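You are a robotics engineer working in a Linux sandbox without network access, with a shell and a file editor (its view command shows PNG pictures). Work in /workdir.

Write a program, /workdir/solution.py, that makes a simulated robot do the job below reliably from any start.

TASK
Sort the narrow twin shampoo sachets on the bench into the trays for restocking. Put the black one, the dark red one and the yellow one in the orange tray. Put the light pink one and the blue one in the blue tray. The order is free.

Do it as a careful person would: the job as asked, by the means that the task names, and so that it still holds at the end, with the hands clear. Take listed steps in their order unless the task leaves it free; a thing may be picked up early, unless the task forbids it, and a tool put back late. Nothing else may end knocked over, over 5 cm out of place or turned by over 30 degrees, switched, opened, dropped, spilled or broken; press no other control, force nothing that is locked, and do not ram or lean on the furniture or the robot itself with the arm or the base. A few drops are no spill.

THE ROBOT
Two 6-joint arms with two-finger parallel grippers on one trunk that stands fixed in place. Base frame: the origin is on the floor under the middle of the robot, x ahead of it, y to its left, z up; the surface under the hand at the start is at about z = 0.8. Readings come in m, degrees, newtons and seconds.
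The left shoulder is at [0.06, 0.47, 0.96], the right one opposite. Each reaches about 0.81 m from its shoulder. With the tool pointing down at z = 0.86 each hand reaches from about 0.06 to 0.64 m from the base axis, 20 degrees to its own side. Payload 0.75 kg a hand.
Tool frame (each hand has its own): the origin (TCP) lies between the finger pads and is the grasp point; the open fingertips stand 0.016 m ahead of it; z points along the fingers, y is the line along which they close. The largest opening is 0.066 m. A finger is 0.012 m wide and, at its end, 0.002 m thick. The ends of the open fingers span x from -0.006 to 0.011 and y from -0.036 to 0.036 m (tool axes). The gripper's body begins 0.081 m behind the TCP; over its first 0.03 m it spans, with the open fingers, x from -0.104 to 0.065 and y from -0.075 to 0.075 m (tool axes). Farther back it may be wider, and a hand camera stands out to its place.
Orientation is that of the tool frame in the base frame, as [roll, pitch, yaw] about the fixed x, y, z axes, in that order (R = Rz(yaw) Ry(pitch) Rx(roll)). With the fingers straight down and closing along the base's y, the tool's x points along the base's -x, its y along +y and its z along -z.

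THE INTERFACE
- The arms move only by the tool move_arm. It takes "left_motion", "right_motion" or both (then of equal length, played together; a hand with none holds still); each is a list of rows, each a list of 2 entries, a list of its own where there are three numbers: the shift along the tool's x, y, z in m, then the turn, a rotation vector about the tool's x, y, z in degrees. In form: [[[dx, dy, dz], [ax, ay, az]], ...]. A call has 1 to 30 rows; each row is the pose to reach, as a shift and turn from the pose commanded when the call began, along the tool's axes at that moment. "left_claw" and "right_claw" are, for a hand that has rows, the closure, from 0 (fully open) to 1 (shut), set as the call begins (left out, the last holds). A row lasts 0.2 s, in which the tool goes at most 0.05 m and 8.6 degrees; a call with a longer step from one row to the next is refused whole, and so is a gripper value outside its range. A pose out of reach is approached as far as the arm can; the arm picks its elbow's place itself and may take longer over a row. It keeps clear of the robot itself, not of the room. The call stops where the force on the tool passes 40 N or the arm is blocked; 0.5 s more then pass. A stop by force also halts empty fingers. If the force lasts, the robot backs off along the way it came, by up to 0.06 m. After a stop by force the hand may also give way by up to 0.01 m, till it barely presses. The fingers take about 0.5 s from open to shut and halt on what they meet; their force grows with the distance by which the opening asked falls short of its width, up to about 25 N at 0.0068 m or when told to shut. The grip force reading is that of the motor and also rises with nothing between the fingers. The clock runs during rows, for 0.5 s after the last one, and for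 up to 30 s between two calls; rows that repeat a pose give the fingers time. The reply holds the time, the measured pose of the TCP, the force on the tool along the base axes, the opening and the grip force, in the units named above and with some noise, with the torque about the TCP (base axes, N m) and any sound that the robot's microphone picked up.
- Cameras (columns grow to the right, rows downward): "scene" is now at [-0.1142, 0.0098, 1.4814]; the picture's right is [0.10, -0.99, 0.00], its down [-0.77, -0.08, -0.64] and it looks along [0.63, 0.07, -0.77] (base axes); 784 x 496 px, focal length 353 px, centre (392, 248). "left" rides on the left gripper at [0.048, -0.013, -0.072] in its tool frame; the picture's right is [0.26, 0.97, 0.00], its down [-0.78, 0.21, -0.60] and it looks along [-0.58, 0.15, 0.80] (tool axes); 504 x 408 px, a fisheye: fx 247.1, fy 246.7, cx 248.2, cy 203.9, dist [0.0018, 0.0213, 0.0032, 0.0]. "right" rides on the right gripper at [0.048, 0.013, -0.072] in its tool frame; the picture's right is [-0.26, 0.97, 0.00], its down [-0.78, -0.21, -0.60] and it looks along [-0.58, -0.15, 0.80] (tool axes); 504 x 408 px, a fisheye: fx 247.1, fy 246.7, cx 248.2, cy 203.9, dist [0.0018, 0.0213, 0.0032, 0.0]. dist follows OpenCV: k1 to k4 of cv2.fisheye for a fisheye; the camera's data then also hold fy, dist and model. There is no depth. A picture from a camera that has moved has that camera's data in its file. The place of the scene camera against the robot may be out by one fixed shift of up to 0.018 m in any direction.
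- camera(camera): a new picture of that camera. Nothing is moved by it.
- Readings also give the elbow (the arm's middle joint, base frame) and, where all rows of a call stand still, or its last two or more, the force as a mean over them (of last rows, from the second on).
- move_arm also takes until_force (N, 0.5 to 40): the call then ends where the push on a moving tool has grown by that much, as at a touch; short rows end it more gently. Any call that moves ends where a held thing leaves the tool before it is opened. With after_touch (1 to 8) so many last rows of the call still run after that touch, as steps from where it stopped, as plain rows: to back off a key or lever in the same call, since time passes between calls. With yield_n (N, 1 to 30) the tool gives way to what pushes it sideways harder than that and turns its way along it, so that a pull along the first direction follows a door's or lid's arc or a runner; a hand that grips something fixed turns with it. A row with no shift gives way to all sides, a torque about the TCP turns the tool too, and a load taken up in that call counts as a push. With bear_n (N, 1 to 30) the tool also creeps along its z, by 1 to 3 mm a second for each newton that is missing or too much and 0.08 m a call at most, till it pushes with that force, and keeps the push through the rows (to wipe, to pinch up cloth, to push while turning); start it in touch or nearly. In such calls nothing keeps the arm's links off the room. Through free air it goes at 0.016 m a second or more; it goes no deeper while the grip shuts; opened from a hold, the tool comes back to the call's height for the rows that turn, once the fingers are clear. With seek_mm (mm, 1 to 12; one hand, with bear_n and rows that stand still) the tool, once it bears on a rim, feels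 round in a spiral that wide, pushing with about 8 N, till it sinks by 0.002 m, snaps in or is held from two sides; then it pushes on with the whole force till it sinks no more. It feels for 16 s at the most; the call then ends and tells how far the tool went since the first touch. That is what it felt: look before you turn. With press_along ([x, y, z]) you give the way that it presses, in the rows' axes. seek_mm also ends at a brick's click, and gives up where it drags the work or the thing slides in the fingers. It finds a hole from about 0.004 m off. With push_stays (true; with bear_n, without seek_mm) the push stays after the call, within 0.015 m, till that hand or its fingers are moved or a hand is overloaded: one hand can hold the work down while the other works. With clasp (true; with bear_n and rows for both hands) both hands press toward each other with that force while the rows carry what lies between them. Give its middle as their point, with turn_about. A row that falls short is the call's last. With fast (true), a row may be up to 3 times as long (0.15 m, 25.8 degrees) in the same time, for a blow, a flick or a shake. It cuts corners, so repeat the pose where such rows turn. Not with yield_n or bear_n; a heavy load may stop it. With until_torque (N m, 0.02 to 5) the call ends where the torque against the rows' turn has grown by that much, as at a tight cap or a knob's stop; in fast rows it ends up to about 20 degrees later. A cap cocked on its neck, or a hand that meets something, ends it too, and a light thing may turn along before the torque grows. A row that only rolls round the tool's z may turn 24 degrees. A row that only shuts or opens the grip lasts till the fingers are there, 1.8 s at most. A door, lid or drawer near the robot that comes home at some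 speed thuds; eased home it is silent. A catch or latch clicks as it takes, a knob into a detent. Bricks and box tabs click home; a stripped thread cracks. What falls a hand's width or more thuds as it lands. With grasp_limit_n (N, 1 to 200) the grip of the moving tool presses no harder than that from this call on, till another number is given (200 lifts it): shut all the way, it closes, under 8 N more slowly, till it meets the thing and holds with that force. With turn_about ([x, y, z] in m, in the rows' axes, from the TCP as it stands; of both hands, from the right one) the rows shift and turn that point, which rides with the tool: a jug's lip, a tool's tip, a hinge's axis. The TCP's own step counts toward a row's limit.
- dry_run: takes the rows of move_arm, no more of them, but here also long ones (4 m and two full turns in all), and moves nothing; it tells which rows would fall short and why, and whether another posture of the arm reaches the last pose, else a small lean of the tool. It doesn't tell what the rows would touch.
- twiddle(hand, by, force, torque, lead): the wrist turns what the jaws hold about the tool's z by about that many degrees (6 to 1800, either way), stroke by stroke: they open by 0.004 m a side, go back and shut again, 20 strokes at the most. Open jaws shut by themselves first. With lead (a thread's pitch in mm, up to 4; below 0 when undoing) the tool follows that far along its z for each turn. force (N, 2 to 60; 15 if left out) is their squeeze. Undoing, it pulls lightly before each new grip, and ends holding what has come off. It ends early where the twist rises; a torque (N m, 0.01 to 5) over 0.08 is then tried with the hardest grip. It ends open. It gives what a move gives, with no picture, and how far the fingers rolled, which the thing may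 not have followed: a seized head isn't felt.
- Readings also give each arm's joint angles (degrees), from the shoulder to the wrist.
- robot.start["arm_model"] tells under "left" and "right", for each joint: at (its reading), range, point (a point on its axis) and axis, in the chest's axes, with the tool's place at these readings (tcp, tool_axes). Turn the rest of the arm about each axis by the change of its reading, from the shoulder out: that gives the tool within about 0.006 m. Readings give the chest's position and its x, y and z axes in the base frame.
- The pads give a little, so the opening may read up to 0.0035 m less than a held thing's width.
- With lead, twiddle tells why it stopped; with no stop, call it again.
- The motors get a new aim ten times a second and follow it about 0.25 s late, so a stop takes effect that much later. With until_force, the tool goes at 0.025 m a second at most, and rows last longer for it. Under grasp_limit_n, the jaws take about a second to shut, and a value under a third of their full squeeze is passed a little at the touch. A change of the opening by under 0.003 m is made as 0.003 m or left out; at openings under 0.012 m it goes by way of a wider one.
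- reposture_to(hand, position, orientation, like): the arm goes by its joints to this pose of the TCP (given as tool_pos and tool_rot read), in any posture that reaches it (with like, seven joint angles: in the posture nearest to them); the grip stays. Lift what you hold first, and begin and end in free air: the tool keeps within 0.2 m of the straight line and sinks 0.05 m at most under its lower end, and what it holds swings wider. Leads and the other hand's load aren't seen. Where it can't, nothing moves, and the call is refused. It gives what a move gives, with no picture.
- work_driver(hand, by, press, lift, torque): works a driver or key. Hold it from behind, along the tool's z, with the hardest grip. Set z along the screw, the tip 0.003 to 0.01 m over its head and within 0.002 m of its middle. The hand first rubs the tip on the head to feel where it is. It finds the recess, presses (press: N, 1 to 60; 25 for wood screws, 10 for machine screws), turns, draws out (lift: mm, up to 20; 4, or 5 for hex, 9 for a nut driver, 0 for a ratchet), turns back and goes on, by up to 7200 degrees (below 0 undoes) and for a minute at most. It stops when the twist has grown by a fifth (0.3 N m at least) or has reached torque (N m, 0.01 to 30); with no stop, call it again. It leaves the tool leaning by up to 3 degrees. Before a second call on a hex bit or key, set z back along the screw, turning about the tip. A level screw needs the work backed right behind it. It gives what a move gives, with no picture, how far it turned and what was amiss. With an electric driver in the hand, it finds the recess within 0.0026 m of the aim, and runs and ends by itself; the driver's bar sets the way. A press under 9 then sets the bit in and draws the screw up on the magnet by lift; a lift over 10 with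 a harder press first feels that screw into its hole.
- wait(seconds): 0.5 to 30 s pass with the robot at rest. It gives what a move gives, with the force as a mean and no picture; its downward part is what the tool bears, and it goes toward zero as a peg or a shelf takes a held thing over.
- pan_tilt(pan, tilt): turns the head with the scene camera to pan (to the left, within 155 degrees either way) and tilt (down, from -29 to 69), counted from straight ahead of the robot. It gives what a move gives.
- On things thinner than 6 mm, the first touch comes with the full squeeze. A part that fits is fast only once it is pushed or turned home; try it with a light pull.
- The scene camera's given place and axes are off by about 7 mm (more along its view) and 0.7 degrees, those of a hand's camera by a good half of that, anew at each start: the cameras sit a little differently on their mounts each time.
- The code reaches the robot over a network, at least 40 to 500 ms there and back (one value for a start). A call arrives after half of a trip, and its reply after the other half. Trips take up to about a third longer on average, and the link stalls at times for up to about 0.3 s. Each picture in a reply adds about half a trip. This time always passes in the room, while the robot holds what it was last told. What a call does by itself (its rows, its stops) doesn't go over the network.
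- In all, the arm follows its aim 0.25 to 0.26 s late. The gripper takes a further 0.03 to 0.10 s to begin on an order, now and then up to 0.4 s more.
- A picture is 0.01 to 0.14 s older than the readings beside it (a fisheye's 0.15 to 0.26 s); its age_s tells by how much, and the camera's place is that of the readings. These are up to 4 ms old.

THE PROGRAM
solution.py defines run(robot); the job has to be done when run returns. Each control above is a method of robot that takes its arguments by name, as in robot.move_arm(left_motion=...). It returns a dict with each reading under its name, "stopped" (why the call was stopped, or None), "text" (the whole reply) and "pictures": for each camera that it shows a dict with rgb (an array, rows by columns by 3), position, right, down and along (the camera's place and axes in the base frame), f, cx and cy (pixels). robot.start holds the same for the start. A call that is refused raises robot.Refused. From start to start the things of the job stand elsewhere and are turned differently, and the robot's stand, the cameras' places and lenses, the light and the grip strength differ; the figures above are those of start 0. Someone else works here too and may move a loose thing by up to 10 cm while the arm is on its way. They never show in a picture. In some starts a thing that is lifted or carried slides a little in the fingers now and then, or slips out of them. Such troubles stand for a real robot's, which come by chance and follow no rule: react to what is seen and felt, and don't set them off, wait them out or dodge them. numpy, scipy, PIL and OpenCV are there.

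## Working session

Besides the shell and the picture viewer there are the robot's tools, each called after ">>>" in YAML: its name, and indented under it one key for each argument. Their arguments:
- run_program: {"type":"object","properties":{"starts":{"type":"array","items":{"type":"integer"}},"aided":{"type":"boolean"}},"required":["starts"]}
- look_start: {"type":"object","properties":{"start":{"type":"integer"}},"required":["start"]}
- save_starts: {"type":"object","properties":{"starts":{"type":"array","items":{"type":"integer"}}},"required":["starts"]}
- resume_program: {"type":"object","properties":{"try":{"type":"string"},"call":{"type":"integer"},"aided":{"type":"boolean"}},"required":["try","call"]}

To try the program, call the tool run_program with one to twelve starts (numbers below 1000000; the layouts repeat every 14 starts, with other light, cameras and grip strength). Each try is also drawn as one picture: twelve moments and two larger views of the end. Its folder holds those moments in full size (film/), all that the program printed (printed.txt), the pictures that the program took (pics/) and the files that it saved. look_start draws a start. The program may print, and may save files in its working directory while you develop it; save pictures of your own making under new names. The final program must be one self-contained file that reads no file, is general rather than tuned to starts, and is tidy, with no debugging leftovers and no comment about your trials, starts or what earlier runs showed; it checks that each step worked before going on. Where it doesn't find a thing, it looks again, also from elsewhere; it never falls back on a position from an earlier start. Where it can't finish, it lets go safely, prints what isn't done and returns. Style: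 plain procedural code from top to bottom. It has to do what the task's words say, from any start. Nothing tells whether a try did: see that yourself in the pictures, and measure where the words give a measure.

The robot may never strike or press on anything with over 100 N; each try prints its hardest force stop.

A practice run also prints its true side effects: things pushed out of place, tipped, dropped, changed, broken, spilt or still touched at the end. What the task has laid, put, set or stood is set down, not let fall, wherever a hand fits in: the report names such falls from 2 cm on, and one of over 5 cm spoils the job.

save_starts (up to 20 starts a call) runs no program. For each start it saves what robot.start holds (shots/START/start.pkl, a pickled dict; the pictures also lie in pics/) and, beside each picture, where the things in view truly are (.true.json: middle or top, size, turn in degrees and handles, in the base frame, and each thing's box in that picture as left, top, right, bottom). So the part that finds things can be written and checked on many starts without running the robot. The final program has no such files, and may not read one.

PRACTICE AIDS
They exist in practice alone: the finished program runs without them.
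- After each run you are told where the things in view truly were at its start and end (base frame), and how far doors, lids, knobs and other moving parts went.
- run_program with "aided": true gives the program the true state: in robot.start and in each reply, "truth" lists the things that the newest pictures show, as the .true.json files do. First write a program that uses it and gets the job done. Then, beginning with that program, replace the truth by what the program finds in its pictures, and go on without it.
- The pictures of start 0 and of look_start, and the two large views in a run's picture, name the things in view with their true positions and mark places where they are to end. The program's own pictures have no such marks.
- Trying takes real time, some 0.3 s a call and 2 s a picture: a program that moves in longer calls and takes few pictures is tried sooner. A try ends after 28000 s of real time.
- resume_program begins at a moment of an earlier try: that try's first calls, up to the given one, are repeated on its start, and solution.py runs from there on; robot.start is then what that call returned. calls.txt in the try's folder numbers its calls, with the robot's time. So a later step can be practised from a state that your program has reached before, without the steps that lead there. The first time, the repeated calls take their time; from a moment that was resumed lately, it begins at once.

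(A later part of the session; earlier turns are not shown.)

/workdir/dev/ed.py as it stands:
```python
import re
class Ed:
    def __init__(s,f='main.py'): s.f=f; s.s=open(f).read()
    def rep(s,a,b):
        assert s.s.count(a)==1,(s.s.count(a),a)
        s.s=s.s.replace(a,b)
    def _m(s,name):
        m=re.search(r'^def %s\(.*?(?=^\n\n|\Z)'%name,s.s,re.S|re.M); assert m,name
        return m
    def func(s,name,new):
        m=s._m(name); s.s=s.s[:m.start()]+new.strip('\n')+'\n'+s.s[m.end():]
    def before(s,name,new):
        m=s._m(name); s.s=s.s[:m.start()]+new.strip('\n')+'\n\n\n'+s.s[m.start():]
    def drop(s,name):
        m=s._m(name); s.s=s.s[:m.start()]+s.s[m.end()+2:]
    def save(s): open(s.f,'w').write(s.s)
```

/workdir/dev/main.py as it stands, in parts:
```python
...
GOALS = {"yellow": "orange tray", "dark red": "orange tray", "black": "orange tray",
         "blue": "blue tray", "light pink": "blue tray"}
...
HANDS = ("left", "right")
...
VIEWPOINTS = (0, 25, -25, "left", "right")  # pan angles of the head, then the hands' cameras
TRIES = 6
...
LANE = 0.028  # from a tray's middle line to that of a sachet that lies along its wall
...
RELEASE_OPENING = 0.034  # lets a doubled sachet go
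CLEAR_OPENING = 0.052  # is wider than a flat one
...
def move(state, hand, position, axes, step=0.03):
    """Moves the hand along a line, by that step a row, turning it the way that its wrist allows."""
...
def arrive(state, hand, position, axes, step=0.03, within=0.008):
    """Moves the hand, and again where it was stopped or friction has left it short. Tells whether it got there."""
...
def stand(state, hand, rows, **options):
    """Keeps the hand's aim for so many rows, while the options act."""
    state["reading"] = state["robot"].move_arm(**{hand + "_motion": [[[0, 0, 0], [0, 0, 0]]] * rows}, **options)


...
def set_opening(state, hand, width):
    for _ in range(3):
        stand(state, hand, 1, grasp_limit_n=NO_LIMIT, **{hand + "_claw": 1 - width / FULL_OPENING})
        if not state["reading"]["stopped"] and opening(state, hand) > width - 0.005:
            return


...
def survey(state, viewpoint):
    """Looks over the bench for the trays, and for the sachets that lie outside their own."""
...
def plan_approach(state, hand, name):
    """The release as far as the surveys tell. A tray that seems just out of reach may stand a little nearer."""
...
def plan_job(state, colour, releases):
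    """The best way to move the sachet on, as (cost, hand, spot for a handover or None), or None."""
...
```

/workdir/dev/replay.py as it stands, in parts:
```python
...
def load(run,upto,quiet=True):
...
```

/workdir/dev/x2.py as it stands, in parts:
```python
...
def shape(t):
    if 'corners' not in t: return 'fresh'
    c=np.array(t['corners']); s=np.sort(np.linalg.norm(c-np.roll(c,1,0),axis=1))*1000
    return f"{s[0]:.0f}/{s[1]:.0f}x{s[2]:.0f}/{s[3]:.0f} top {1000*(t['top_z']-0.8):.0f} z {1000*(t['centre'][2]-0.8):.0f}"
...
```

```bash
cd /workdir/dev; cp main.py main_v8hybrid.py; cp main_v7.py main.py; cat > e51.py <<'EOF'
from ed import Ed
e=Ed()
e.before('tip_depth','''
def count_in(state, name):
    return sum(GOALS[colour] == name for colour in state["done"])
''')
e.rep('''    count = sum(GOALS[colour] == name for colour in state["done"])
    toward_first''','''    count = count_in(state, name)
    toward_first''')
e.before('place','''
def let_go(state, hand, tray, position, axes):
    """Opens at that pose in the tray, rises clear of the sachets and draws off the wall before it opens wider."""
    off_wall = np.append(0.3 * (tray[:2] - position[:2]), 0)
    set_opening(state, hand, RELEASE_OPENING)
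    stand(state, hand, 2)
    move(state, hand, position + [0, 0, 0.02], axes, 0.01)
    arrive(state, hand, position + off_wall + [0, 0, 0.025], axes, 0.01, 0.005)
    set_opening(state, hand, CLEAR_OPENING)
    return off_wall
''')
e.drop('let_go')
e.rep('''            stand(state, hand, 2)
            off_wall = np.append(0.3 * (tray[:2] - position[:2]), 0)
            arrive(state, hand, position + off_wall + [0, 0, 0.022], axes, 0.01)
''','''            stand(state, hand, 2)
            move(state, hand, position + [0, 0, 0.02], axes, 0.01)
            off_wall = np.append(0.3 * (tray[:2] - position[:2]), 0)
            arrive(state, hand, position + off_wall + [0, 0, 0.024], axes, 0.01, 0.005)
''')
e.func('next_job','''
def next_job(state):
    """Looks, if need be from several places, for a sachet that can be moved on: (colour, hand, handover), or None.

    Easy ones come first, and one that has to lie on top of others comes last.
    """
    for viewpoint in VIEWPOINTS:
        survey(state, viewpoint)
        releases = {(hand, name): plan_approach(state, hand, name) for hand in HANDS for name in state["trays"]
                    if name in map(GOALS.get, state["sachets"])}
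        jobs = []
        for colour in state["sachets"]:
            tries, on_top = state["tries"][colour], count_in(state, GOALS[colour]) > 1
            job = plan_job(state, colour, releases) if tries < TRIES else None
            if job is not None:
                jobs.append((job[0] + 20 * tries + 200 * on_top, colour, *job[1:]))
        if jobs:
            return min(jobs, key=lambda job: job[0])[1:]
        if all(state["done"].get(colour) for colour in GOALS):
            break
    return None
''')
# long lines
e.rep('''    for side in (-1, 1):
        outline = np.array([[x, side * (jaw + thick), z]
                            for z, low, high, width in zip(np.linspace(0.017, -0.05, 12), np.linspace(-0.006, -0.031, 12),
                                                           np.linspace(0.009, 0.033, 12), np.linspace(0.003, 0.031, 12))
                            for x in (low, high) for thick in (0, width)])
''','''    sections = np.linspace([0.017, -0.006, 0.009, 0.003], [-0.05, -0.031, 0.033, 0.031], 12)
    for side in (-1, 1):
        outline = np.array([[x, side * (jaw + thick), z] for z, least_x, most_x, width in sections
                            for x in (least_x, most_x) for thick in (0, width)])
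''')
e.rep('''        errors += np.linalg.solve(weighted @ slopes.T + np.diag(stiffness), weighted @ (grain - other) - stiffness * errors)
''','''        errors += np.linalg.solve(weighted @ slopes.T + np.diag(stiffness),
                                  weighted @ (grain - other) - stiffness * errors)
''')
e.rep('''    for flip, pitch, slide in product((0, 180), (0, -10, 10, -20, 20, -30, 30, -40, 40), (0, -0.015, 0.015, -0.03, 0.03)):
''','''    for flip, pitch, slide in product((0, 180), range(-40, 41, 10), (0, -0.015, 0.015, -0.03, 0.03)):
''')
e.rep('''    for across, along, askew, flip, extra_lean in product(np.arange(LANE, -0.021, -0.004), (0, -0.008, 0.008, -0.016, 0.016),
                                                          (0, -10, 10), (0, 180), (0, 6, 12)):
''','''    for across, along, askew, flip, extra_lean in product(
            np.arange(LANE, -0.021, -0.004), (0, -0.008, 0.008, -0.016, 0.016), (0, -10, 10), (0, 180), (0, 6, 12)):
''')
e.save()
EOF
PYTHONPATH=. python e51.py; cat > final.py <<'EOF'
"""main.py without its debug prints -> ../solution.py"""
import re,ast
keep=('A call for','Stopped, since','Not done','was laid in')
lines=[l for l in open('main.py').read().split('\n') if not (l.strip().startswith('print(') and not any(k in l for k in keep))]
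s='\n'.join(lines); tree=ast.parse(s)
open('../solution.py','w').write(s)
print(len(lines),'lines; longest',max(map(len,lines)))
names=[n.id for n in ast.walk(tree) if isinstance(n,ast.Name) and isinstance(n.ctx,ast.Load)]
top=[n.name for n in tree.body if isinstance(n,ast.FunctionDef)]+[t.id for n in tree.body if isinstance(n,ast.Assign) for x in n.targets for t in ast.walk(x) if isinstance(t,ast.Name)]
print('unused top',[t for t in top if t not in names])
for f in tree.body:
    if isinstance(f,ast.FunctionDef):
        loads={n.id for n in ast.walk(f) if isinstance(n,ast.Name) and isinstance(n.ctx,ast.Load)}
        st={n.id for n in ast.walk(f) if isinstance(n,ast.Name) and isinstance(n.ctx,ast.Store)}|{a.arg for a in f.args.args}
        if st-loads-{'_'}: print('unused in',f.name,st-loads-{'_'})
EOF
python final.py; grep -n "print(" ../solution.py; diff main_v7.py ../solution.py | head -150
```

```text
1023 lines; longest 120
unused top ['run']
998:            print(f"A call for the {colour} sachet was refused: {refusal}")
1017:        print(f"Stopped, since a call was refused: {refusal}")
1020:            print(f"Not done: the {colour} sachet isn't seen in the {name}.")
1022:            print(f"The {colour} sachet was laid in the {name} and is nowhere else, but it shows poorly there.")
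274d273
<         print("    pinch", round(rise, 4), (pose(state, hand)[0] - position).round(4), opening(state, hand), state["reading"][hand + "_finger_force"])
367a367
>     sections = np.linspace([0.017, -0.006, 0.009, 0.003], [-0.05, -0.031, 0.033, 0.031], 12)
369,372c369,370
<         outline = np.array([[x, side * (jaw + thick), z]
<                             for z, low, high, width in zip(np.linspace(0.017, -0.05, 12), np.linspace(-0.006, -0.031, 12),
<                                                            np.linspace(0.009, 0.033, 12), np.linspace(0.003, 0.031, 12))
<                             for x in (low, high) for thick in (0, width)])
---
>         outline = np.array([[x, side * (jaw + thick), z] for z, least_x, most_x, width in sections
>                             for x in (least_x, most_x) for thick in (0, width)])
492,493c490,491
<         errors += np.linalg.solve(weighted @ slopes.T + np.diag(stiffness), weighted @ (grain - other) - stiffness * errors)
<     print("    tilt", errors.round(1), likeness(errors).round(2))
---
>         errors += np.linalg.solve(weighted @ slopes.T + np.diag(stiffness),
>                                   weighted @ (grain - other) - stiffness * errors)
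638d635
<     print("survey", viewpoint, {k: v.round(3).tolist() for k, v in {**state["trays"], **found}.items()}, {k: v for k, v in state["looks"].items() if "back" in v})
674a672,675
> def count_in(state, name):
>     return sum(GOALS[colour] == name for colour in state["done"])
> 
> 
688c689
<     for flip, pitch, slide in product((0, 180), (0, -10, 10, -20, 20, -30, 30, -40, 40), (0, -0.015, 0.015, -0.03, 0.03)):
---
>     for flip, pitch, slide in product((0, 180), range(-40, 41, 10), (0, -0.015, 0.015, -0.03, 0.03)):
714c715
<     count = sum(GOALS[colour] == name for colour in state["done"])
---
>     count = count_in(state, name)
719,720c720,721
<     for across, along, askew, flip, extra_lean in product(np.arange(LANE, -0.021, -0.004), (0, -0.008, 0.008, -0.016, 0.016),
<                                                           (0, -10, 10), (0, 180), (0, 6, 12)):
---
>     for across, along, askew, flip, extra_lean in product(
>             np.arange(LANE, -0.021, -0.004), (0, -0.008, 0.008, -0.016, 0.016), (0, -10, 10), (0, 180), (0, 6, 12)):
838d838
<         print(f"  {colour}: at the touch z {pose(state, hand)[0][2]:.4f}, off {along:.4f} {across:.4f}, tilt {state['tilt'][hand].round(1)}", "UNSEEN" * (seen is None))
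878d877
<         print("  tray not seen", aside)
889d887
<     print("  close", None if close is None else close.round(4))
907d904
<         print("  tray", None if tray is None else tray.round(4))
923d919
<         print("  release", round(plan[0], 1), position.round(4), miss.round(4), np.round(yaw_and_lean(axes)[1]), state["reading"][hand + "_finger_force"])
926a923
>             move(state, hand, position + [0, 0, 0.02], axes, 0.01)
928c925
<             arrive(state, hand, position + off_wall + [0, 0, 0.022], axes, 0.01)
---
>             arrive(state, hand, position + off_wall + [0, 0, 0.024], axes, 0.01, 0.005)
945d941
<     print("  in tray", {look: round(float(area_in_tray(state["picture"], tray, [look])), 2) for look in [*GOALS, "back"]})
970,971c966,969
<     """Looks, if need be from several places, for a sachet that can be moved on: (colour, hand, handover), or None."""
<     tries = state["tries"]
---
>     """Looks, if need be from several places, for a sachet that can be moved on: (colour, hand, handover), or None.
> 
>     Easy ones come first, and one that has to lie on top of others comes last.
>     """
976,977c974,979
<         jobs = [(job[0] + 20 * tries[colour], colour, *job[1:]) for colour in state["sachets"]
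<                 if tries[colour] < TRIES and (job := plan_job(state, colour, releases)) is not None]
---
>         jobs = []
>         for colour in state["sachets"]:
>             tries, on_top = state["tries"][colour], count_in(state, GOALS[colour]) > 1
>             job = plan_job(state, colour, releases) if tries < TRIES else None
>             if job is not None:
>                 jobs.append((job[0] + 20 * tries + 200 * on_top, colour, *job[1:]))
989d990
<         print(job, state["reading"]["time_s"])
```

```bash
cd /workdir/dev; cp main.py main_v9.py; cp ../solution.py final_v9.py; md5sum ../solution.py
```

```text
f5190a969cfd670f063612804d070c71  ../solution.py
```

>>> run_program:
  starts: [42,43,44,45,46,47,48,49,50,51,52,53]

```text
start 42: the program ran to its end; ended at 405 s after 214 calls; force stops 0; side effects: none; picture: runs/024_start42/film.png
truly, at the start (base frame, m): shampoo twin sachet middle [0.281, -0.04, 0.808], turned 95.0 degrees; softener tray middle [0.579, -0.046, 0.83], turned 3.0 degrees; shampoo twin sachet middle [0.325, 0.374, 0.809], turned 107.0 degrees; orange powder tray middle [0.605, 0.175, 0.83], turned 97.0 degrees; shampoo twin sachet middle [0.263, -0.227, 0.808], turned 80.0 degrees; shampoo twin sachet middle [0.346, 0.211, 0.809], turned 93.0 degrees; shampoo twin sachet middle [0.546, 0.472, 0.808], turned -23.0 degrees; kitchen scale tare button middle [0.514, -0.34, 0.819], slid to -0.0 (shut 0.0, open 0.002)
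truly, at the end (base frame, m): shampoo twin sachet middle [0.557, -0.051, 0.809]; softener tray middle [0.579, -0.046, 0.83], turned 3.0 degrees; shampoo twin sachet middle [0.564, 0.183, 0.809]; orange powder tray middle [0.605, 0.175, 0.83], turned 97.0 degrees; shampoo twin sachet middle [0.583, -0.01, 0.809]; shampoo twin sachet middle [0.624, 0.169, 0.814]; shampoo twin sachet middle [0.637, 0.181, 0.809]
truly, parts that move: kitchen scale tare button slides from 0 (shut) to 2 (open) mm: -0 at the start, -0 to -0 on the way, -0 at the end; middle bench drawer slides from 0 (shut) to 330 (open) mm: -0 at the start, -0 to -0 on the way, -0 at the end; left bench drawer slides from 0 (shut) to 330 (open) mm: 0 at the start, 0 to 0 on the way, 0 at the end; spray bottle trigger turns from 0 (shut) to 20 (open) degrees: -0 at the start, -0 to -0 on the way, -0 at the end

start 43: the program ran to its end; ended at 292 s after 204 calls; force stops 0; side effects: none; picture: runs/024_start43/film.png
truly, at the start (base frame, m): shampoo twin sachet middle [0.324, -0.086, 0.808], turned -175.0 degrees; softener tray middle [0.482, -0.081, 0.83], turned -85.0 degrees; shampoo twin sachet middle [0.282, 0.221, 0.809], turned 35.0 degrees; orange powder tray middle [0.606, 0.166, 0.83], turned -73.0 degrees; shampoo twin sachet middle [0.368, -0.306, 0.808], turned 118.0 degrees; shampoo twin sachet middle [0.288, 0.065, 0.809], turned -150.0 degrees; shampoo twin sachet middle [0.4, 0.375, 0.808], turned 115.0 degrees; kitchen scale tare button middle [0.514, -0.39, 0.819], slid to -0.0 (shut 0.0, open 0.002); kitchen scale middle [0.6, -0.335, 0.809], turned -90.0 degrees
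truly, at the end (base frame, m): shampoo twin sachet middle [0.515, -0.073, 0.809]; softener tray middle [0.482, -0.081, 0.83], turned -85.0 degrees; shampoo twin sachet middle [0.64, 0.172, 0.808]; orange powder tray middle [0.606, 0.166, 0.83], turned -73.0 degrees; shampoo twin sachet middle [0.453, -0.073, 0.81]; shampoo twin sachet middle [0.634, 0.17, 0.813]; shampoo twin sachet middle [0.58, 0.176, 0.809]; kitchen scale tare button middle [0.514, -0.39, 0.819], slid to -0.0 (shut 0.0, open 0.002)
truly, parts that move: kitchen scale tare button slides from 0 (shut) to 2 (open) mm: -0 at the start, -0 to -0 on the way, -0 at the end; right bench drawer slides from 0 (shut) to 330 (open) mm: 0 at the start, 0 to 0 on the way, 0 at the end

start 44: the program ran to its end; ended at 340 s after 199 calls; force stops 0; side effects: none; picture: runs/024_start44/film.png
truly, at the start (base frame, m): shampoo twin sachet middle [0.309, -0.113, 0.808], turned 135.0 degrees; softener tray middle [0.661, -0.132, 0.83], turned 171.0 degrees; shampoo twin sachet middle [0.378, 0.204, 0.809], turned -42.0 degrees; orange powder tray middle [0.604, 0.111, 0.83], turned 90.0 degrees; shampoo twin sachet middle [0.433, -0.256, 0.808], turned 56.0 degrees; shampoo twin sachet middle [0.45, -0.111, 0.809], turned 3.0 degrees; shampoo twin sachet middle [0.555, 0.411, 0.808], turned 68.0 degrees; left bench drawer middle [0.457, 0.213, 0.664], slid to 0.0 (shut 0.0, open 0.33); middle bench drawer middle [0.457, -0.28, 0.664], slid to -0.0 (shut 0.0, open 0.33)
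truly, at the end (base frame, m): shampoo twin sachet middle [0.653, -0.166, 0.809]; softener tray middle [0.661, -0.132, 0.83], turned 171.0 degrees; shampoo twin sachet middle [0.613, 0.113, 0.809]; orange powder tray middle [0.604, 0.111, 0.83], turned 90.0 degrees; shampoo twin sachet middle [0.651, -0.115, 0.809]; shampoo twin sachet middle [0.62, 0.113, 0.815]; shampoo twin sachet middle [0.564, 0.125, 0.81]
truly, parts that move: left bench drawer slides from 0 (shut) to 330 (open) mm: 0 at the start, 0 to 0 on the way, 0 at the end; middle bench drawer slides from 0 (shut) to 330 (open) mm: -0 at the start, -0 to -0 on the way, -0 at the end; kitchen scale tare button slides from 0 (shut) to 2 (open) mm: -0 at the start, -0 to -0 on the way, -0 at the end; spray bottle trigger turns from 0 (shut) to 20 (open) degrees: -0 at the start, -0 to -0 on the way, -0 at the end

start 45: the program ran to its end; ended at 374 s after 203 calls; force stops 0; side effects: none; picture: runs/024_start45/film.png
truly, at the start (base frame, m): shampoo twin sachet middle [0.303, -0.004, 0.808], turned -144.0 degrees; softener tray middle [0.53, -0.037, 0.83], turned -170.0 degrees; shampoo twin sachet middle [0.28, 0.165, 0.809], turned 146.0 degrees; orange powder tray middle [0.654, 0.173, 0.83], turned 15.0 degrees; shampoo twin sachet middle [0.369, -0.213, 0.808], turned -154.0 degrees; shampoo twin sachet middle [0.491, 0.137, 0.809], turned 0.0 degrees; shampoo twin sachet middle [0.471, 0.511, 0.808], turned 72.0 degrees; kitchen scale tare button middle [0.514, -0.34, 0.819], slid to -0.0 (shut 0.0, open 0.002)
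truly, at the end (base frame, m): shampoo twin sachet middle [0.512, -0.05, 0.808]; softener tray middle [0.53, -0.037, 0.83], turned -170.0 degrees; shampoo twin sachet middle [0.655, 0.171, 0.809]; orange powder tray middle [0.655, 0.173, 0.83], turned 15.0 degrees; shampoo twin sachet middle [0.53, -0.017, 0.811]; shampoo twin sachet middle [0.675, 0.154, 0.812]; shampoo twin sachet middle [0.632, 0.209, 0.811]
truly, parts that move: kitchen scale tare button slides from 0 (shut) to 2 (open) mm: -0 at the start, -0 to -0 on the way, -0 at the end

start 46: the program ran to its end; ended at 311 s after 201 calls; force stops 3, the hardest at 40 N; side effects: none; picture: runs/024_start46/film.png
truly, at the start (base frame, m): shampoo twin sachet middle [0.437, -0.152, 0.808], turned 174.0 degrees; softener tray middle [0.656, -0.197, 0.83], turned 48.0 degrees; shampoo twin sachet middle [0.388, 0.229, 0.809], turned 16.0 degrees; orange powder tray middle [0.587, 0.044, 0.83], turned -161.0 degrees; shampoo twin sachet middle [0.31, -0.249, 0.808], turned 47.0 degrees; shampoo twin sachet middle [0.267, -0.034, 0.809], turned 101.0 degrees; shampoo twin sachet middle [0.513, 0.249, 0.808], turned -98.0 degrees
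truly, at the end (base frame, m): shampoo twin sachet middle [0.691, -0.212, 0.809]; softener tray middle [0.656, -0.197, 0.83], turned 48.0 degrees; shampoo twin sachet middle [0.605, 0.034, 0.817]; orange powder tray middle [0.583, 0.044, 0.83], turned -161.0 degrees; shampoo twin sachet middle [0.639, -0.203, 0.809]; shampoo twin sachet middle [0.563, 0.021, 0.813]; shampoo twin sachet middle [0.589, 0.049, 0.809]; kitchen scale tare button middle [0.514, -0.49, 0.819], slid to -0.0 (shut 0.0, open 0.002)
truly, parts that move: kitchen scale tare button slides from 0 (shut) to 2 (open) mm: -0 at the start, -0 to -0 on the way, -0 at the end; spray bottle trigger turns from 0 (shut) to 20 (open) degrees: -0 at the start, -0 to -0 on the way, -0 at the end; left bench drawer slides from 0 (shut) to 330 (open) mm: 0 at the start, 0 to 0 on the way, 0 at the end; middle bench drawer slides from 0 (shut) to 330 (open) mm: -0 at the start, -0 to -0 on the way, -0 at the end

start 47: the program ran to its end; ended at 336 s after 204 calls; force stops 0; side effects: none; picture: runs/024_start47/film.png
truly, at the start (base frame, m): shampoo twin sachet middle [0.26, -0.115, 0.808], turned -52.0 degrees; softener tray middle [0.585, -0.083, 0.83], turned 21.0 degrees; shampoo twin sachet middle [0.392, 0.137, 0.809], turned -172.0 degrees; orange powder tray middle [0.625, 0.149, 0.83], turned -150.0 degrees; shampoo twin sachet middle [0.258, -0.268, 0.808], turned 81.0 degrees; shampoo twin sachet middle [0.302, 0.076, 0.809], turned -169.0 degrees; shampoo twin sachet middle [0.349, 0.341, 0.808], turned -64.0 degrees; kitchen scale tare button middle [0.514, -0.39, 0.819], slid to -0.0 (shut 0.0, open 0.002); kitchen scale middle [0.6, -0.335, 0.809], turned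 -90.0 degrees
truly, at the end (base frame, m): shampoo twin sachet middle [0.581, -0.078, 0.811]; softener tray middle [0.585, -0.083, 0.83], turned 21.0 degrees; shampoo twin sachet middle [0.632, 0.126, 0.815]; orange powder tray middle [0.625, 0.149, 0.83], turned -150.0 degrees; shampoo twin sachet middle [0.595, -0.111, 0.808]; shampoo twin sachet middle [0.602, 0.164, 0.809]; shampoo twin sachet middle [0.64, 0.136, 0.822]; kitchen scale tare button middle [0.514, -0.39, 0.819], slid to -0.0 (shut 0.0, open 0.002)
truly, parts that move: kitchen scale tare button slides from 0 (shut) to 2 (open) mm: -0 at the start, -0 to -0 on the way, -0 at the end; middle bench drawer slides from 0 (shut) to 330 (open) mm: -0 at the start, -0 to -0 on the way, -0 at the end; spray bottle trigger turns from 0 (shut) to 20 (open) degrees: -0 at the start, -0 to -0 on the way, -0 at the end

start 48: the program ran to its end; ended at 364 s after 207 calls; force stops 0; side effects: none; picture: runs/024_start48/film.png
truly, at the start (base frame, m): shampoo twin sachet middle [0.289, -0.119, 0.808], turned 53.0 degrees; softener tray middle [0.66, -0.076, 0.83], turned 14.0 degrees; shampoo twin sachet middle [0.286, 0.233, 0.809], turned -152.0 degrees; orange powder tray middle [0.618, 0.123, 0.83], turned 176.0 degrees; shampoo twin sachet middle [0.393, -0.307, 0.808], turned 63.0 degrees; shampoo twin sachet middle [0.411, 0.105, 0.809], turned 22.0 degrees; shampoo twin sachet middle [0.465, 0.357, 0.808], turned 103.0 degrees; kitchen scale tare button middle [0.514, -0.39, 0.819], slid to -0.0 (shut 0.0, open 0.002); kitchen scale middle [0.6, -0.335, 0.809], turned -90.0 degrees
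truly, at the end (base frame, m): shampoo twin sachet middle [0.642, -0.064, 0.811]; softener tray middle [0.66, -0.076, 0.83], turned 15.0 degrees; shampoo twin sachet middle [0.614, 0.085, 0.809]; orange powder tray middle [0.618, 0.123, 0.83], turned 176.0 degrees; shampoo twin sachet middle [0.643, -0.097, 0.809]; shampoo twin sachet middle [0.61, 0.108, 0.822]; shampoo twin sachet middle [0.605, 0.144, 0.809]; kitchen scale tare button middle [0.514, -0.39, 0.819], slid to -0.0 (shut 0.0, open 0.002)
truly, parts that move: kitchen scale tare button slides from 0 (shut) to 2 (open) mm: -0 at the start, -0 to -0 on the way, -0 at the end; right bench drawer slides from 0 (shut) to 330 (open) mm: 0 at the start, 0 to 0 on the way, 0 at the end; spray bottle trigger turns from 0 (shut) to 20 (open) degrees: -0 at the start, -0 to -0 on the way, -0 at the end
The black sachet was laid in the orange tray and is nowhere else, but it shows poorly there.

start 49: the program ran to its end; ended at 335 s after 228 calls; force stops 0; side effects: none; picture: runs/024_start49/film.png
truly, at the start (base frame, m): shampoo twin sachet middle [0.418, -0.375, 0.808], turned -164.0 degrees; softener tray middle [0.596, -0.349, 0.83], turned -7.0 degrees; shampoo twin sachet middle [0.351, 0.157, 0.809], turned -7.0 degrees; orange powder tray middle [0.561, -0.107, 0.83], turned 165.0 degrees; shampoo twin sachet middle [0.294, -0.345, 0.808], turned -102.0 degrees; shampoo twin sachet middle [0.251, -0.087, 0.809], turned -147.0 degrees; shampoo twin sachet middle [0.554, 0.139, 0.808], turned 59.0 degrees; kitchen scale middle [0.6, -0.535, 0.809], turned -90.0 degrees
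truly, at the end (base frame, m): shampoo twin sachet middle [0.609, -0.314, 0.809]; softener tray middle [0.596, -0.349, 0.83], turned -7.0 degrees; shampoo twin sachet middle [0.572, -0.079, 0.808]; orange powder tray middle [0.561, -0.107, 0.83], turned 165.0 degrees; shampoo twin sachet middle [0.597, -0.356, 0.809]; shampoo twin sachet middle [0.556, -0.13, 0.808]; shampoo twin sachet middle [0.569, -0.092, 0.817]; kitchen scale tare button middle [0.514, -0.59, 0.819], slid to -0.0 (shut 0.0, open 0.002)
truly, parts that move: kitchen scale tare button slides from 0 (shut) to 2 (open) mm: -0 at the start, -0 to -0 on the way, -0 at the end; spray bottle trigger turns from 0 (shut) to 20 (open) degrees: -0 at the start, -0 to -0 on the way, -0 at the end

start 50: the program ran to its end; ended at 289 s after 202 calls; force stops 0; side effects: none; picture: runs/024_start50/film.png
truly, at the start (base frame, m): shampoo twin sachet middle [0.395, -0.091, 0.808], turned 90.0 degrees; softener tray middle [0.627, -0.177, 0.83], turned -177.0 degrees; shampoo twin sachet middle [0.288, 0.203, 0.809], turned -90.0 degrees; orange powder tray middle [0.591, 0.058, 0.83], turned -83.0 degrees; shampoo twin sachet middle [0.33, -0.21, 0.808], turned -62.0 degrees; shampoo twin sachet middle [0.351, 0.008, 0.809], turned -101.0 degrees; shampoo twin sachet middle [0.527, 0.389, 0.808], turned -171.0 degrees; middle bench drawer middle [0.407, -0.28, 0.664], slid to -0.0 (shut 0.0, open 0.33); kitchen scale tare button middle [0.514, -0.44, 0.819], slid to -0.0 (shut 0.0, open 0.002); kitchen scale middle [0.6, -0.385, 0.809], turned -90.0 degrees
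truly, at the end (base frame, m): shampoo twin sachet middle [0.612, -0.203, 0.809]; softener tray middle [0.627, -0.177, 0.83], turned -177.0 degrees; shampoo twin sachet middle [0.575, 0.078, 0.809]; orange powder tray middle [0.588, 0.059, 0.83], turned -82.0 degrees; shampoo twin sachet middle [0.633, -0.149, 0.809]; shampoo twin sachet middle [0.621, 0.043, 0.81]; shampoo twin sachet middle [0.611, 0.053, 0.815]; kitchen scale tare button middle [0.514, -0.44, 0.819], slid to -0.0 (shut 0.0, open 0.002)
truly, parts that move: middle bench drawer slides from 0 (shut) to 330 (open) mm: -0 at the start, -0 to -0 on the way, -0 at the end; kitchen scale tare button slides from 0 (shut) to 2 (open) mm: -0 at the start, -0 to -0 on the way, -0 at the end; spray bottle trigger turns from 0 (shut) to 20 (open) degrees: -0 at the start, -0 to -0 on the way, -0 at the end; left bench drawer slides from 0 (shut) to 330 (open) mm: 0 at the start, 0 to 0 on the way, 0 at the end

start 51: the program ran to its end; ended at 344 s after 206 calls; force stops 0; side effects: none; picture: runs/024_start51/film.png
truly, at the start (base frame, m): shampoo twin sachet middle [0.463, -0.178, 0.808], turned 169.0 degrees; softener tray middle [0.67, -0.168, 0.83], turned 91.0 degrees; shampoo twin sachet middle [0.341, 0.224, 0.809], turned 55.0 degrees; orange powder tray middle [0.527, 0.079, 0.83], turned -90.0 degrees; shampoo twin sachet middle [0.418, -0.451, 0.808], turned 2.0 degrees; shampoo twin sachet middle [0.271, -0.009, 0.809], turned 93.0 degrees; shampoo twin sachet middle [0.419, 0.329, 0.808], turned 90.0 degrees; left bench drawer middle [0.407, 0.163, 0.664], slid to 0.0 (shut 0.0, open 0.33)
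truly, at the end (base frame, m): shampoo twin sachet middle [0.645, -0.186, 0.809]; softener tray middle [0.664, -0.17, 0.83], turned 90.0 degrees; shampoo twin sachet middle [0.561, 0.067, 0.815]; orange powder tray middle [0.527, 0.079, 0.83], turned -90.0 degrees; shampoo twin sachet middle [0.682, -0.171, 0.81]; shampoo twin sachet middle [0.553, 0.06, 0.809]; shampoo twin sachet middle [0.501, 0.101, 0.81]; kitchen scale tare button middle [0.514, -0.49, 0.819], slid to -0.0 (shut 0.0, open 0.002)
truly, parts that move: left bench drawer slides from 0 (shut) to 330 (open) mm: 0 at the start, 0 to 0 on the way, 0 at the end; kitchen scale tare button slides from 0 (shut) to 2 (open) mm: -0 at the start, -0 to -0 on the way, -0 at the end; middle bench drawer slides from 0 (shut) to 330 (open) mm: -0 at the start, -0 to -0 on the way, -0 at the end; spray bottle trigger turns from 0 (shut) to 20 (open) degrees: -0 at the start, -0 to -0 on the way, -0 at the end; right bench drawer slides from 0 (shut) to 330 (open) mm: 0 at the start, 0 to 0 on the way, 0 at the end

start 52: the program ran to its end; ended at 433 s after 231 calls; force stops 0; side effects: none; picture: runs/024_start52/film.png
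truly, at the start (base frame, m): shampoo twin sachet middle [0.333, 0.027, 0.808], turned -168.0 degrees; softener tray middle [0.588, -0.067, 0.83], turned -14.0 degrees; shampoo twin sachet middle [0.325, 0.34, 0.809], turned -49.0 degrees; orange powder tray middle [0.639, 0.179, 0.83], turned -116.0 degrees; shampoo twin sachet middle [0.385, -0.279, 0.808], turned 19.0 degrees; shampoo twin sachet middle [0.429, 0.16, 0.809], turned -157.0 degrees; shampoo twin sachet middle [0.486, 0.443, 0.808], turned 56.0 degrees; middle bench drawer middle [0.407, -0.18, 0.664], slid to -0.0 (shut 0.0, open 0.33); kitchen scale tare button middle [0.514, -0.34, 0.819], slid to -0.0 (shut 0.0, open 0.002)
truly, at the end (base frame, m): shampoo twin sachet middle [0.595, -0.046, 0.811]; softener tray middle [0.585, -0.07, 0.83], turned -13.0 degrees; shampoo twin sachet middle [0.656, 0.153, 0.814]; orange powder tray middle [0.635, 0.184, 0.83], turned -116.0 degrees; shampoo twin sachet middle [0.571, -0.087, 0.809]; shampoo twin sachet middle [0.654, 0.172, 0.814]; shampoo twin sachet middle [0.615, 0.187, 0.81]; kitchen scale tare button middle [0.514, -0.34, 0.819], slid to -0.0 (shut 0.0, open 0.002)
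truly, parts that move: middle bench drawer slides from 0 (shut) to 330 (open) mm: -0 at the start, -0 to -0 on the way, -0 at the end; kitchen scale tare button slides from 0 (shut) to 2 (open) mm: -0 at the start, -0 to -0 on the way, -0 at the end; left bench drawer slides from 0 (shut) to 330 (open) mm: 0 at the start, 0 to 0 on the way, 0 at the end; right bench drawer slides from 0 (shut) to 330 (open) mm: 0 at the start, 0 to 0 on the way, 0 at the end; spray bottle trigger turns from 0 (shut) to 20 (open) degrees: -0 at the start, -0 to -0 on the way, -0 at the end
Not done: the black sachet isn't seen in the orange tray.

start 53: the program ran to its end; ended at 299 s after 193 calls; force stops 0; side effects: none; picture: runs/024_start53/film.png
truly, at the start (base frame, m): shampoo twin sachet middle [0.443, -0.01, 0.808], turned -116.0 degrees; softener tray middle [0.615, -0.065, 0.83], turned -96.0 degrees; shampoo twin sachet middle [0.336, 0.286, 0.809], turned 57.0 degrees; orange powder tray middle [0.571, 0.158, 0.83], turned -7.0 degrees; shampoo twin sachet middle [0.373, -0.148, 0.808], turned -134.0 degrees; shampoo twin sachet middle [0.291, 0.113, 0.809], turned -162.0 degrees; shampoo twin sachet middle [0.537, 0.438, 0.808], turned -59.0 degrees; kitchen scale tare button middle [0.514, -0.34, 0.819], slid to -0.0 (shut 0.0, open 0.002)
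truly, at the end (base frame, m): shampoo twin sachet middle [0.639, -0.073, 0.809]; softener tray middle [0.615, -0.065, 0.83], turned -96.0 degrees; shampoo twin sachet middle [0.575, 0.192, 0.808]; orange powder tray middle [0.571, 0.157, 0.83], turned -7.0 degrees; shampoo twin sachet middle [0.591, -0.062, 0.811]; shampoo twin sachet middle [0.575, 0.134, 0.813]; shampoo twin sachet middle [0.567, 0.118, 0.809]
truly, parts that move: kitchen scale tare button slides from 0 (shut) to 2 (open) mm: -0 at the start, -0 to -0 on the way, -0 at the end; spray bottle trigger turns from 0 (shut) to 20 (open) degrees: -0 at the start, -0 to -0 on the way, -0 at the end
```

```bash
cd /workdir/dev; cat > chk.py <<'EOF'
import numpy as np
# blue, blue tray (x,y,yaw), dark red, orange tray, pink, black, yellow
E={42:[(.557,-.051,.809),(.579,-.046,3),(.564,.183,.809),(.605,.175,97),(.583,-.01,.809),(.624,.169,.814),(.637,.181,.809)],
43:[(.515,-.073,.809),(.482,-.081,-85),(.64,.172,.808),(.606,.166,-73),(.453,-.073,.81),(.634,.17,.813),(.58,.176,.809)],
44:[(.653,-.166,.809),(.661,-.132,171),(.613,.113,.809),(.604,.111,90),(.651,-.115,.809),(.62,.113,.815),(.564,.125,.81)],
45:[(.512,-.05,.808),(.53,-.037,-170),(.655,.171,.809),(.655,.173,15),(.53,-.017,.811),(.675,.154,.812),(.632,.209,.811)],
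46:[(.691,-.212,.809),(.656,-.197,48),(.605,.034,.817),(.583,.044,-161),(.639,-.203,.809),(.563,.021,.813),(.589,.049,.809)],
47:[(.581,-.078,.811),(.585,-.083,21),(.632,.126,.815),(.625,.149,-150),(.595,-.111,.808),(.602,.164,.809),(.64,.136,.822)],
48:[(.642,-.064,.811),(.66,-.076,15),(.614,.085,.809),(.618,.123,176),(.643,-.097,.809),(.61,.108,.822),(.605,.144,.809)],
49:[(.609,-.314,.809),(.596,-.349,-7),(.572,-.079,.808),(.561,-.107,165),(.597,-.356,.809),(.556,-.13,.808),(.569,-.092,.817)],
50:[(.612,-.203,.809),(.627,-.177,-177),(.575,.078,.809),(.588,.059,-82),(.633,-.149,.809),(.621,.043,.81),(.611,.053,.815)],
51:[(.645,-.186,.809),(.664,-.17,90),(.561,.067,.815),(.527,.079,-90),(.682,-.171,.81),(.553,.06,.809),(.501,.101,.81)],
52:[(.595,-.046,.811),(.585,-.07,-13),(.656,.153,.814),(.635,.184,-116),(.571,-.087,.809),(.654,.172,.814),(.615,.187,.81)],
53:[(.639,-.073,.809),(.615,-.065,-96),(.575,.192,.808),(.571,.157,-7),(.591,-.062,.811),(.575,.134,.813),(.567,.118,.809)]}
for s,(b,B,r,O,p,k,y) in E.items():
    out=[]
    for n,q,T in(('blue',b,B),('pink',p,B),('red',r,O),('black',k,O),('yellow',y,O)):
        a=np.radians(T[2]); d=np.subtract(q[:2],T[:2]); u,v=d@[np.cos(a),np.sin(a)],d@[-np.sin(a),np.cos(a)]
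        out.append(f'{n} {1000*u:+.0f},{1000*v:+.0f},z{1000*(q[2]-.8):.0f}'+('' if abs(u)<.089 and abs(v)<.059 and q[2]<.84 else ' OUT'))
    print(s,' | '.join(out))
EOF
python chk.py; cat ../runs/024_start52/calls.txt | tail -75 | awk '{printf "%s:%s:%s  ",$1,$2,$4}'; echo; ls ../runs/024_start52/pics | grep png | tr '\n' ' '
```

```text
42 blue -22,-4,z9 | pink +6,+36,z9 | red +13,+40,z9 | black -8,-18,z14 | yellow +2,-32,z9
43 blue -5,+34,z9 | pink -10,-28,z10 | red +4,+34,z8 | black +4,+28,z13 | yellow -17,-22,z9
44 blue +3,+35,z9 | pink +13,-15,z9 | red +2,-9,z9 | black +2,-16,z15 | yellow +14,+40,z10
45 blue +20,+10,z8 | pink -3,-20,z11 | red -1,-2,z9 | black +14,-24,z12 | yellow -13,+41,z11
46 blue +12,-36,z9 | pink -16,+9,z9 | red -18,+17,z17 | black +26,+15,z13 | yellow -7,-3,z9
47 blue -2,+6,z11 | pink -1,-30,z8 | red +5,+23,z15 | black +12,-24,z9 | yellow -6,+19,z22
48 blue -14,+16,z11 | pink -22,-16,z9 | red +1,+38,z9 | black +7,+16,z22 | yellow +14,-20,z9
49 blue +9,+36,z9 | pink +2,-7,z9 | red -3,-30,z8 | black -1,+24,z8 | yellow -4,-17,z17
50 blue +16,+25,z9 | pink -7,-28,z9 | red -21,-10,z9 | black +20,+30,z10 | yellow +9,+22,z15
51 blue -16,+19,z9 | pink -1,-18,z10 | red +12,+34,z15 | black +19,+26,z9 | yellow -22,-26,z10
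52 blue +4,+26,z11 | pink -10,-20,z9 | red +19,+32,z14 | black +2,+22,z14 | yellow +6,-19,z10
53 blue +5,+25,z9 | pink -0,-24,z11 | red -0,+35,z8 | black +7,-22,z13 | yellow +1,-39,z9
157:258.4:pan_tilt  158:258.5:camera  159:266.8:move_arm  160:266.9:camera  161:271.6:move_arm  162:272.7:pan_tilt  163:272.8:camera  164:280.5:move_arm  165:280.6:camera  166:282.6:move_arm  167:282.7:camera  168:284.6:move_arm  169:284.7:camera  170:286.2:move_arm  171:287.5:move_arm  172:289.1:move_arm  173:290.7:move_arm  174:290.9:camera  175:292.4:move_arm  176:294.2:move_arm  177:295.0:move_arm  178:296.2:move_arm  179:298.1:move_arm  180:299.1:move_arm  181:304.0:move_arm  182:305.1:move_arm  183:305.2:camera  184:312.0:move_arm  185:313.0:move_arm  186:313.1:camera  187:314.6:move_arm  188:316.4:move_arm  189:318.2:move_arm  190:319.2:move_arm  191:320.3:move_arm  192:321.7:move_arm  193:323.2:move_arm  194:324.2:move_arm  195:325.5:move_arm  196:326.6:move_arm  197:333.0:move_arm  198:333.1:camera  199:337.8:move_arm  200:338.9:pan_tilt  201:339.0:camera  202:347.2:move_arm  203:347.3:camera  204:351.9:move_arm  205:353.0:pan_tilt  206:353.1:camera  207:361.1:move_arm  208:361.2:camera  209:366.1:move_arm  210:367.2:pan_tilt  211:367.3:camera  212:375.8:move_arm  213:375.9:camera  214:380.7:move_arm  215:381.9:pan_tilt  216:382.0:camera  217:390.4:move_arm  218:390.5:camera  219:395.3:move_arm  220:396.4:pan_tilt  221:396.5:camera  222:402.2:pan_tilt  223:402.3:camera  224:407.7:pan_tilt  225:407.8:camera  226:415.2:move_arm  227:415.3:camera  228:422.6:move_arm  229:425.8:move_arm  230:425.9:camera  231:432.7:move_arm  
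000_left.png 000_right.png 000_scene.png 001_left.png 002_right.png 007_scene.png 010_left.png 013_left.png 016_left.png 022_left.png 032_left.png 034_left.png 049_left.png 053_scene.png 056_left.png 058_left.png 060_left.png 069_left.png 079_left.png 082_left.png 098_left.png 101_scene.png 104_right.png 107_right.png 109_right.png 116_right.png 125_right.png 128_right.png 141_right.png 145_scene.png 148_right.png 150_right.png 152_right.png 159_right.png 168_right.png 171_right.png 184_right.png 188_scene.png 190_right.png 194_scene.png 196_left.png 198_left.png 200_left.png 206_left.png 216_left.png 219_left.png 232_left.png 236_scene.png 238_right.png 241_scene.png 243_right.png 246_scene.png 248_right.png 251_scene.png 253_right.png 256_scene.png 258_scene.png 260_scene.png 262_left.png 265_right.png 
```

View /workdir/runs/024_start52/film.png

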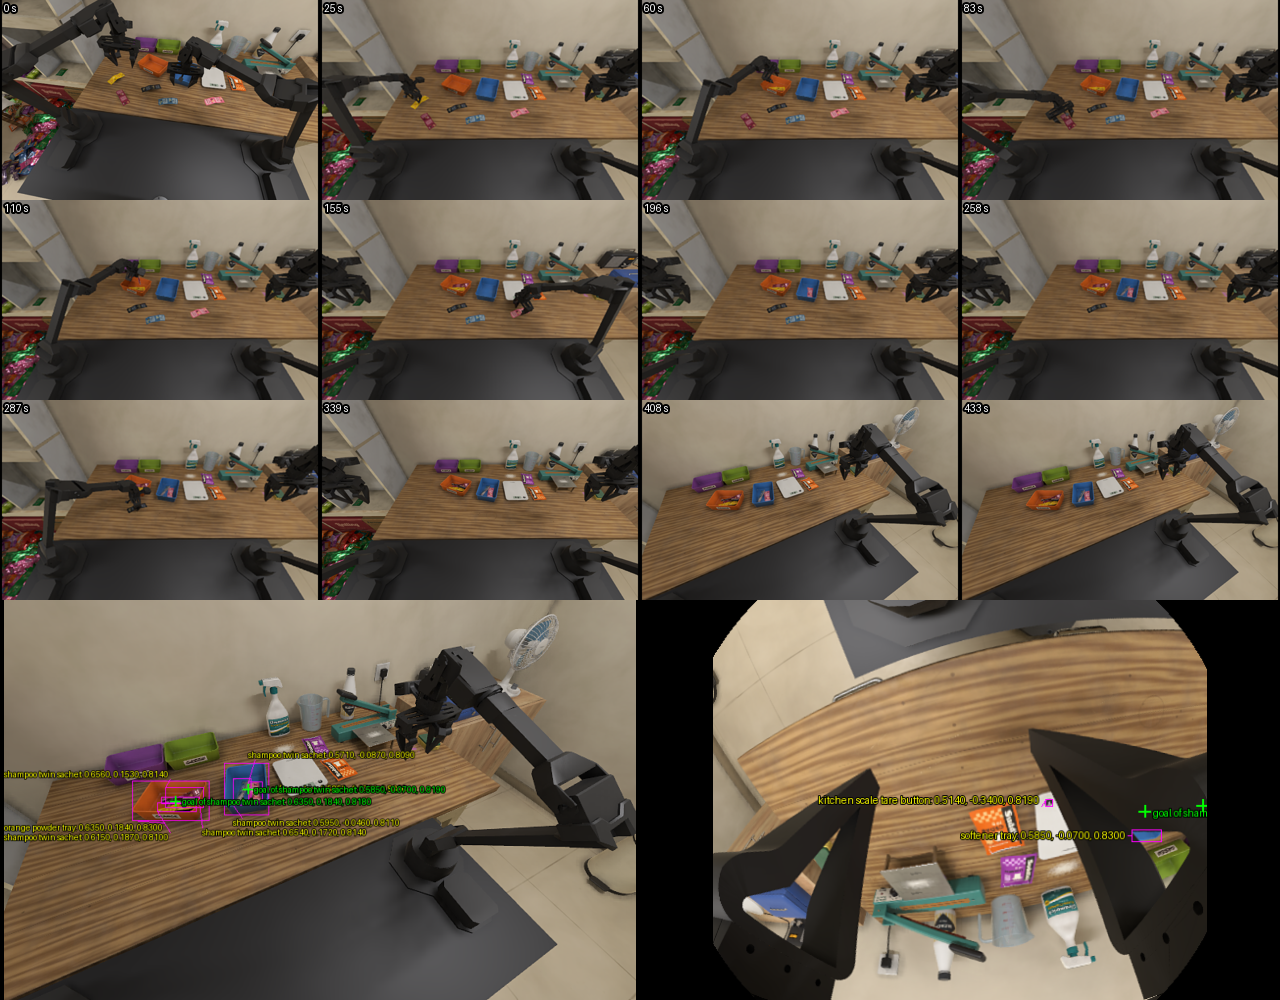

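```bash
cd /workdir/dev; cat > t43.py <<'EOF'
import cv2,numpy as np
d='/workdir/runs/024_start52/pics/'
r=lambda n:cv2.imread(d+n+'.png')
top=np.hstack([r('188_scene'),r('236_scene')])
bot=np.hstack([r('190_right'),r('238_right'),r('232_left')]); bot=np.pad(bot,((0,0),(0,top.shape[1]-bot.shape[1]),(0,0)))
cv2.imwrite('/workdir/my/a.png',np.vstack([top,bot]))
import json
for n in('190_right','238_right','243_right'): print(n,json.load(open(d+n+'.json')))
EOF
python t43.py; cat pv2.py | head -40
```

```text
190_right {'position': [0.1821, -0.5726, 1.0238], 'right': [0.9683, -0.231, -0.096], 'down': [-0.1985, -0.943, 0.2668], 'along': [-0.1521, -0.2393, -0.9589], 'f': 247.1, 'cx': 248.2, 'cy': 203.9, 'fy': 246.7, 'dist': [0.0018, 0.0213, 0.0032, 0.0], 'model': 'fisheye', 'age_s': 0.155}
238_right {'position': [0.1834, -0.5698, 1.0221], 'right': [0.9654, -0.2353, -0.1124], 'down': [-0.1981, -0.9421, 0.2708], 'along': [-0.1695, -0.2392, -0.9561], 'f': 247.1, 'cx': 248.2, 'cy': 203.9, 'fy': 246.7, 'dist': [0.0018, 0.0213, 0.0032, 0.0], 'model': 'fisheye', 'age_s': 0.171}
243_right {'position': [0.1855, -0.5687, 1.0244], 'right': [0.9678, -0.2248, -0.1128], 'down': [-0.1867, -0.9426, 0.2767], 'along': [-0.1685, -0.2467, -0.9543], 'f': 247.1, 'cx': 248.2, 'cy': 203.9, 'fy': 246.7, 'dist': [0.0018, 0.0213, 0.0032, 0.0], 'model': 'fisheye', 'age_s': 0.184}
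"""pv2.py cols scale run:call,call ..."""
import sys,pickle,numpy as np,cv2
cols=int(sys.argv[1]); sc=float(sys.argv[2]); ims=[]
for a in sys.argv[3:]:
    run,calls=a.split(':'); st,L=pickle.load(open(f'/workdir/runs/{run}/log.pkl','rb'))
    for i in map(int,calls.split(',')):
        n,kw,r=L[i-1]; assert n=='camera',(i,n)
        im=r['pictures'][kw['camera']]['rgb'].copy()
        if im.shape[1]!=504: im=np.ascontiguousarray(im[40:448,140:644])
        im=np.ascontiguousarray(im[:320])
        cv2.putText(im,f'{run[9:]}:{i}',(10,25),0,0.8,(255,255,0),2); ims.append(cv2.resize(im,None,fx=sc,fy=sc,interpolation=cv2.INTER_AREA))
while len(ims)%cols: ims.append(ims[0]*0)
cv2.imwrite('/workdir/my/a.png',np.vstack([np.hstack(ims[i:i+cols]) for i in range(0,len(ims),cols)])[...,::-1])
```

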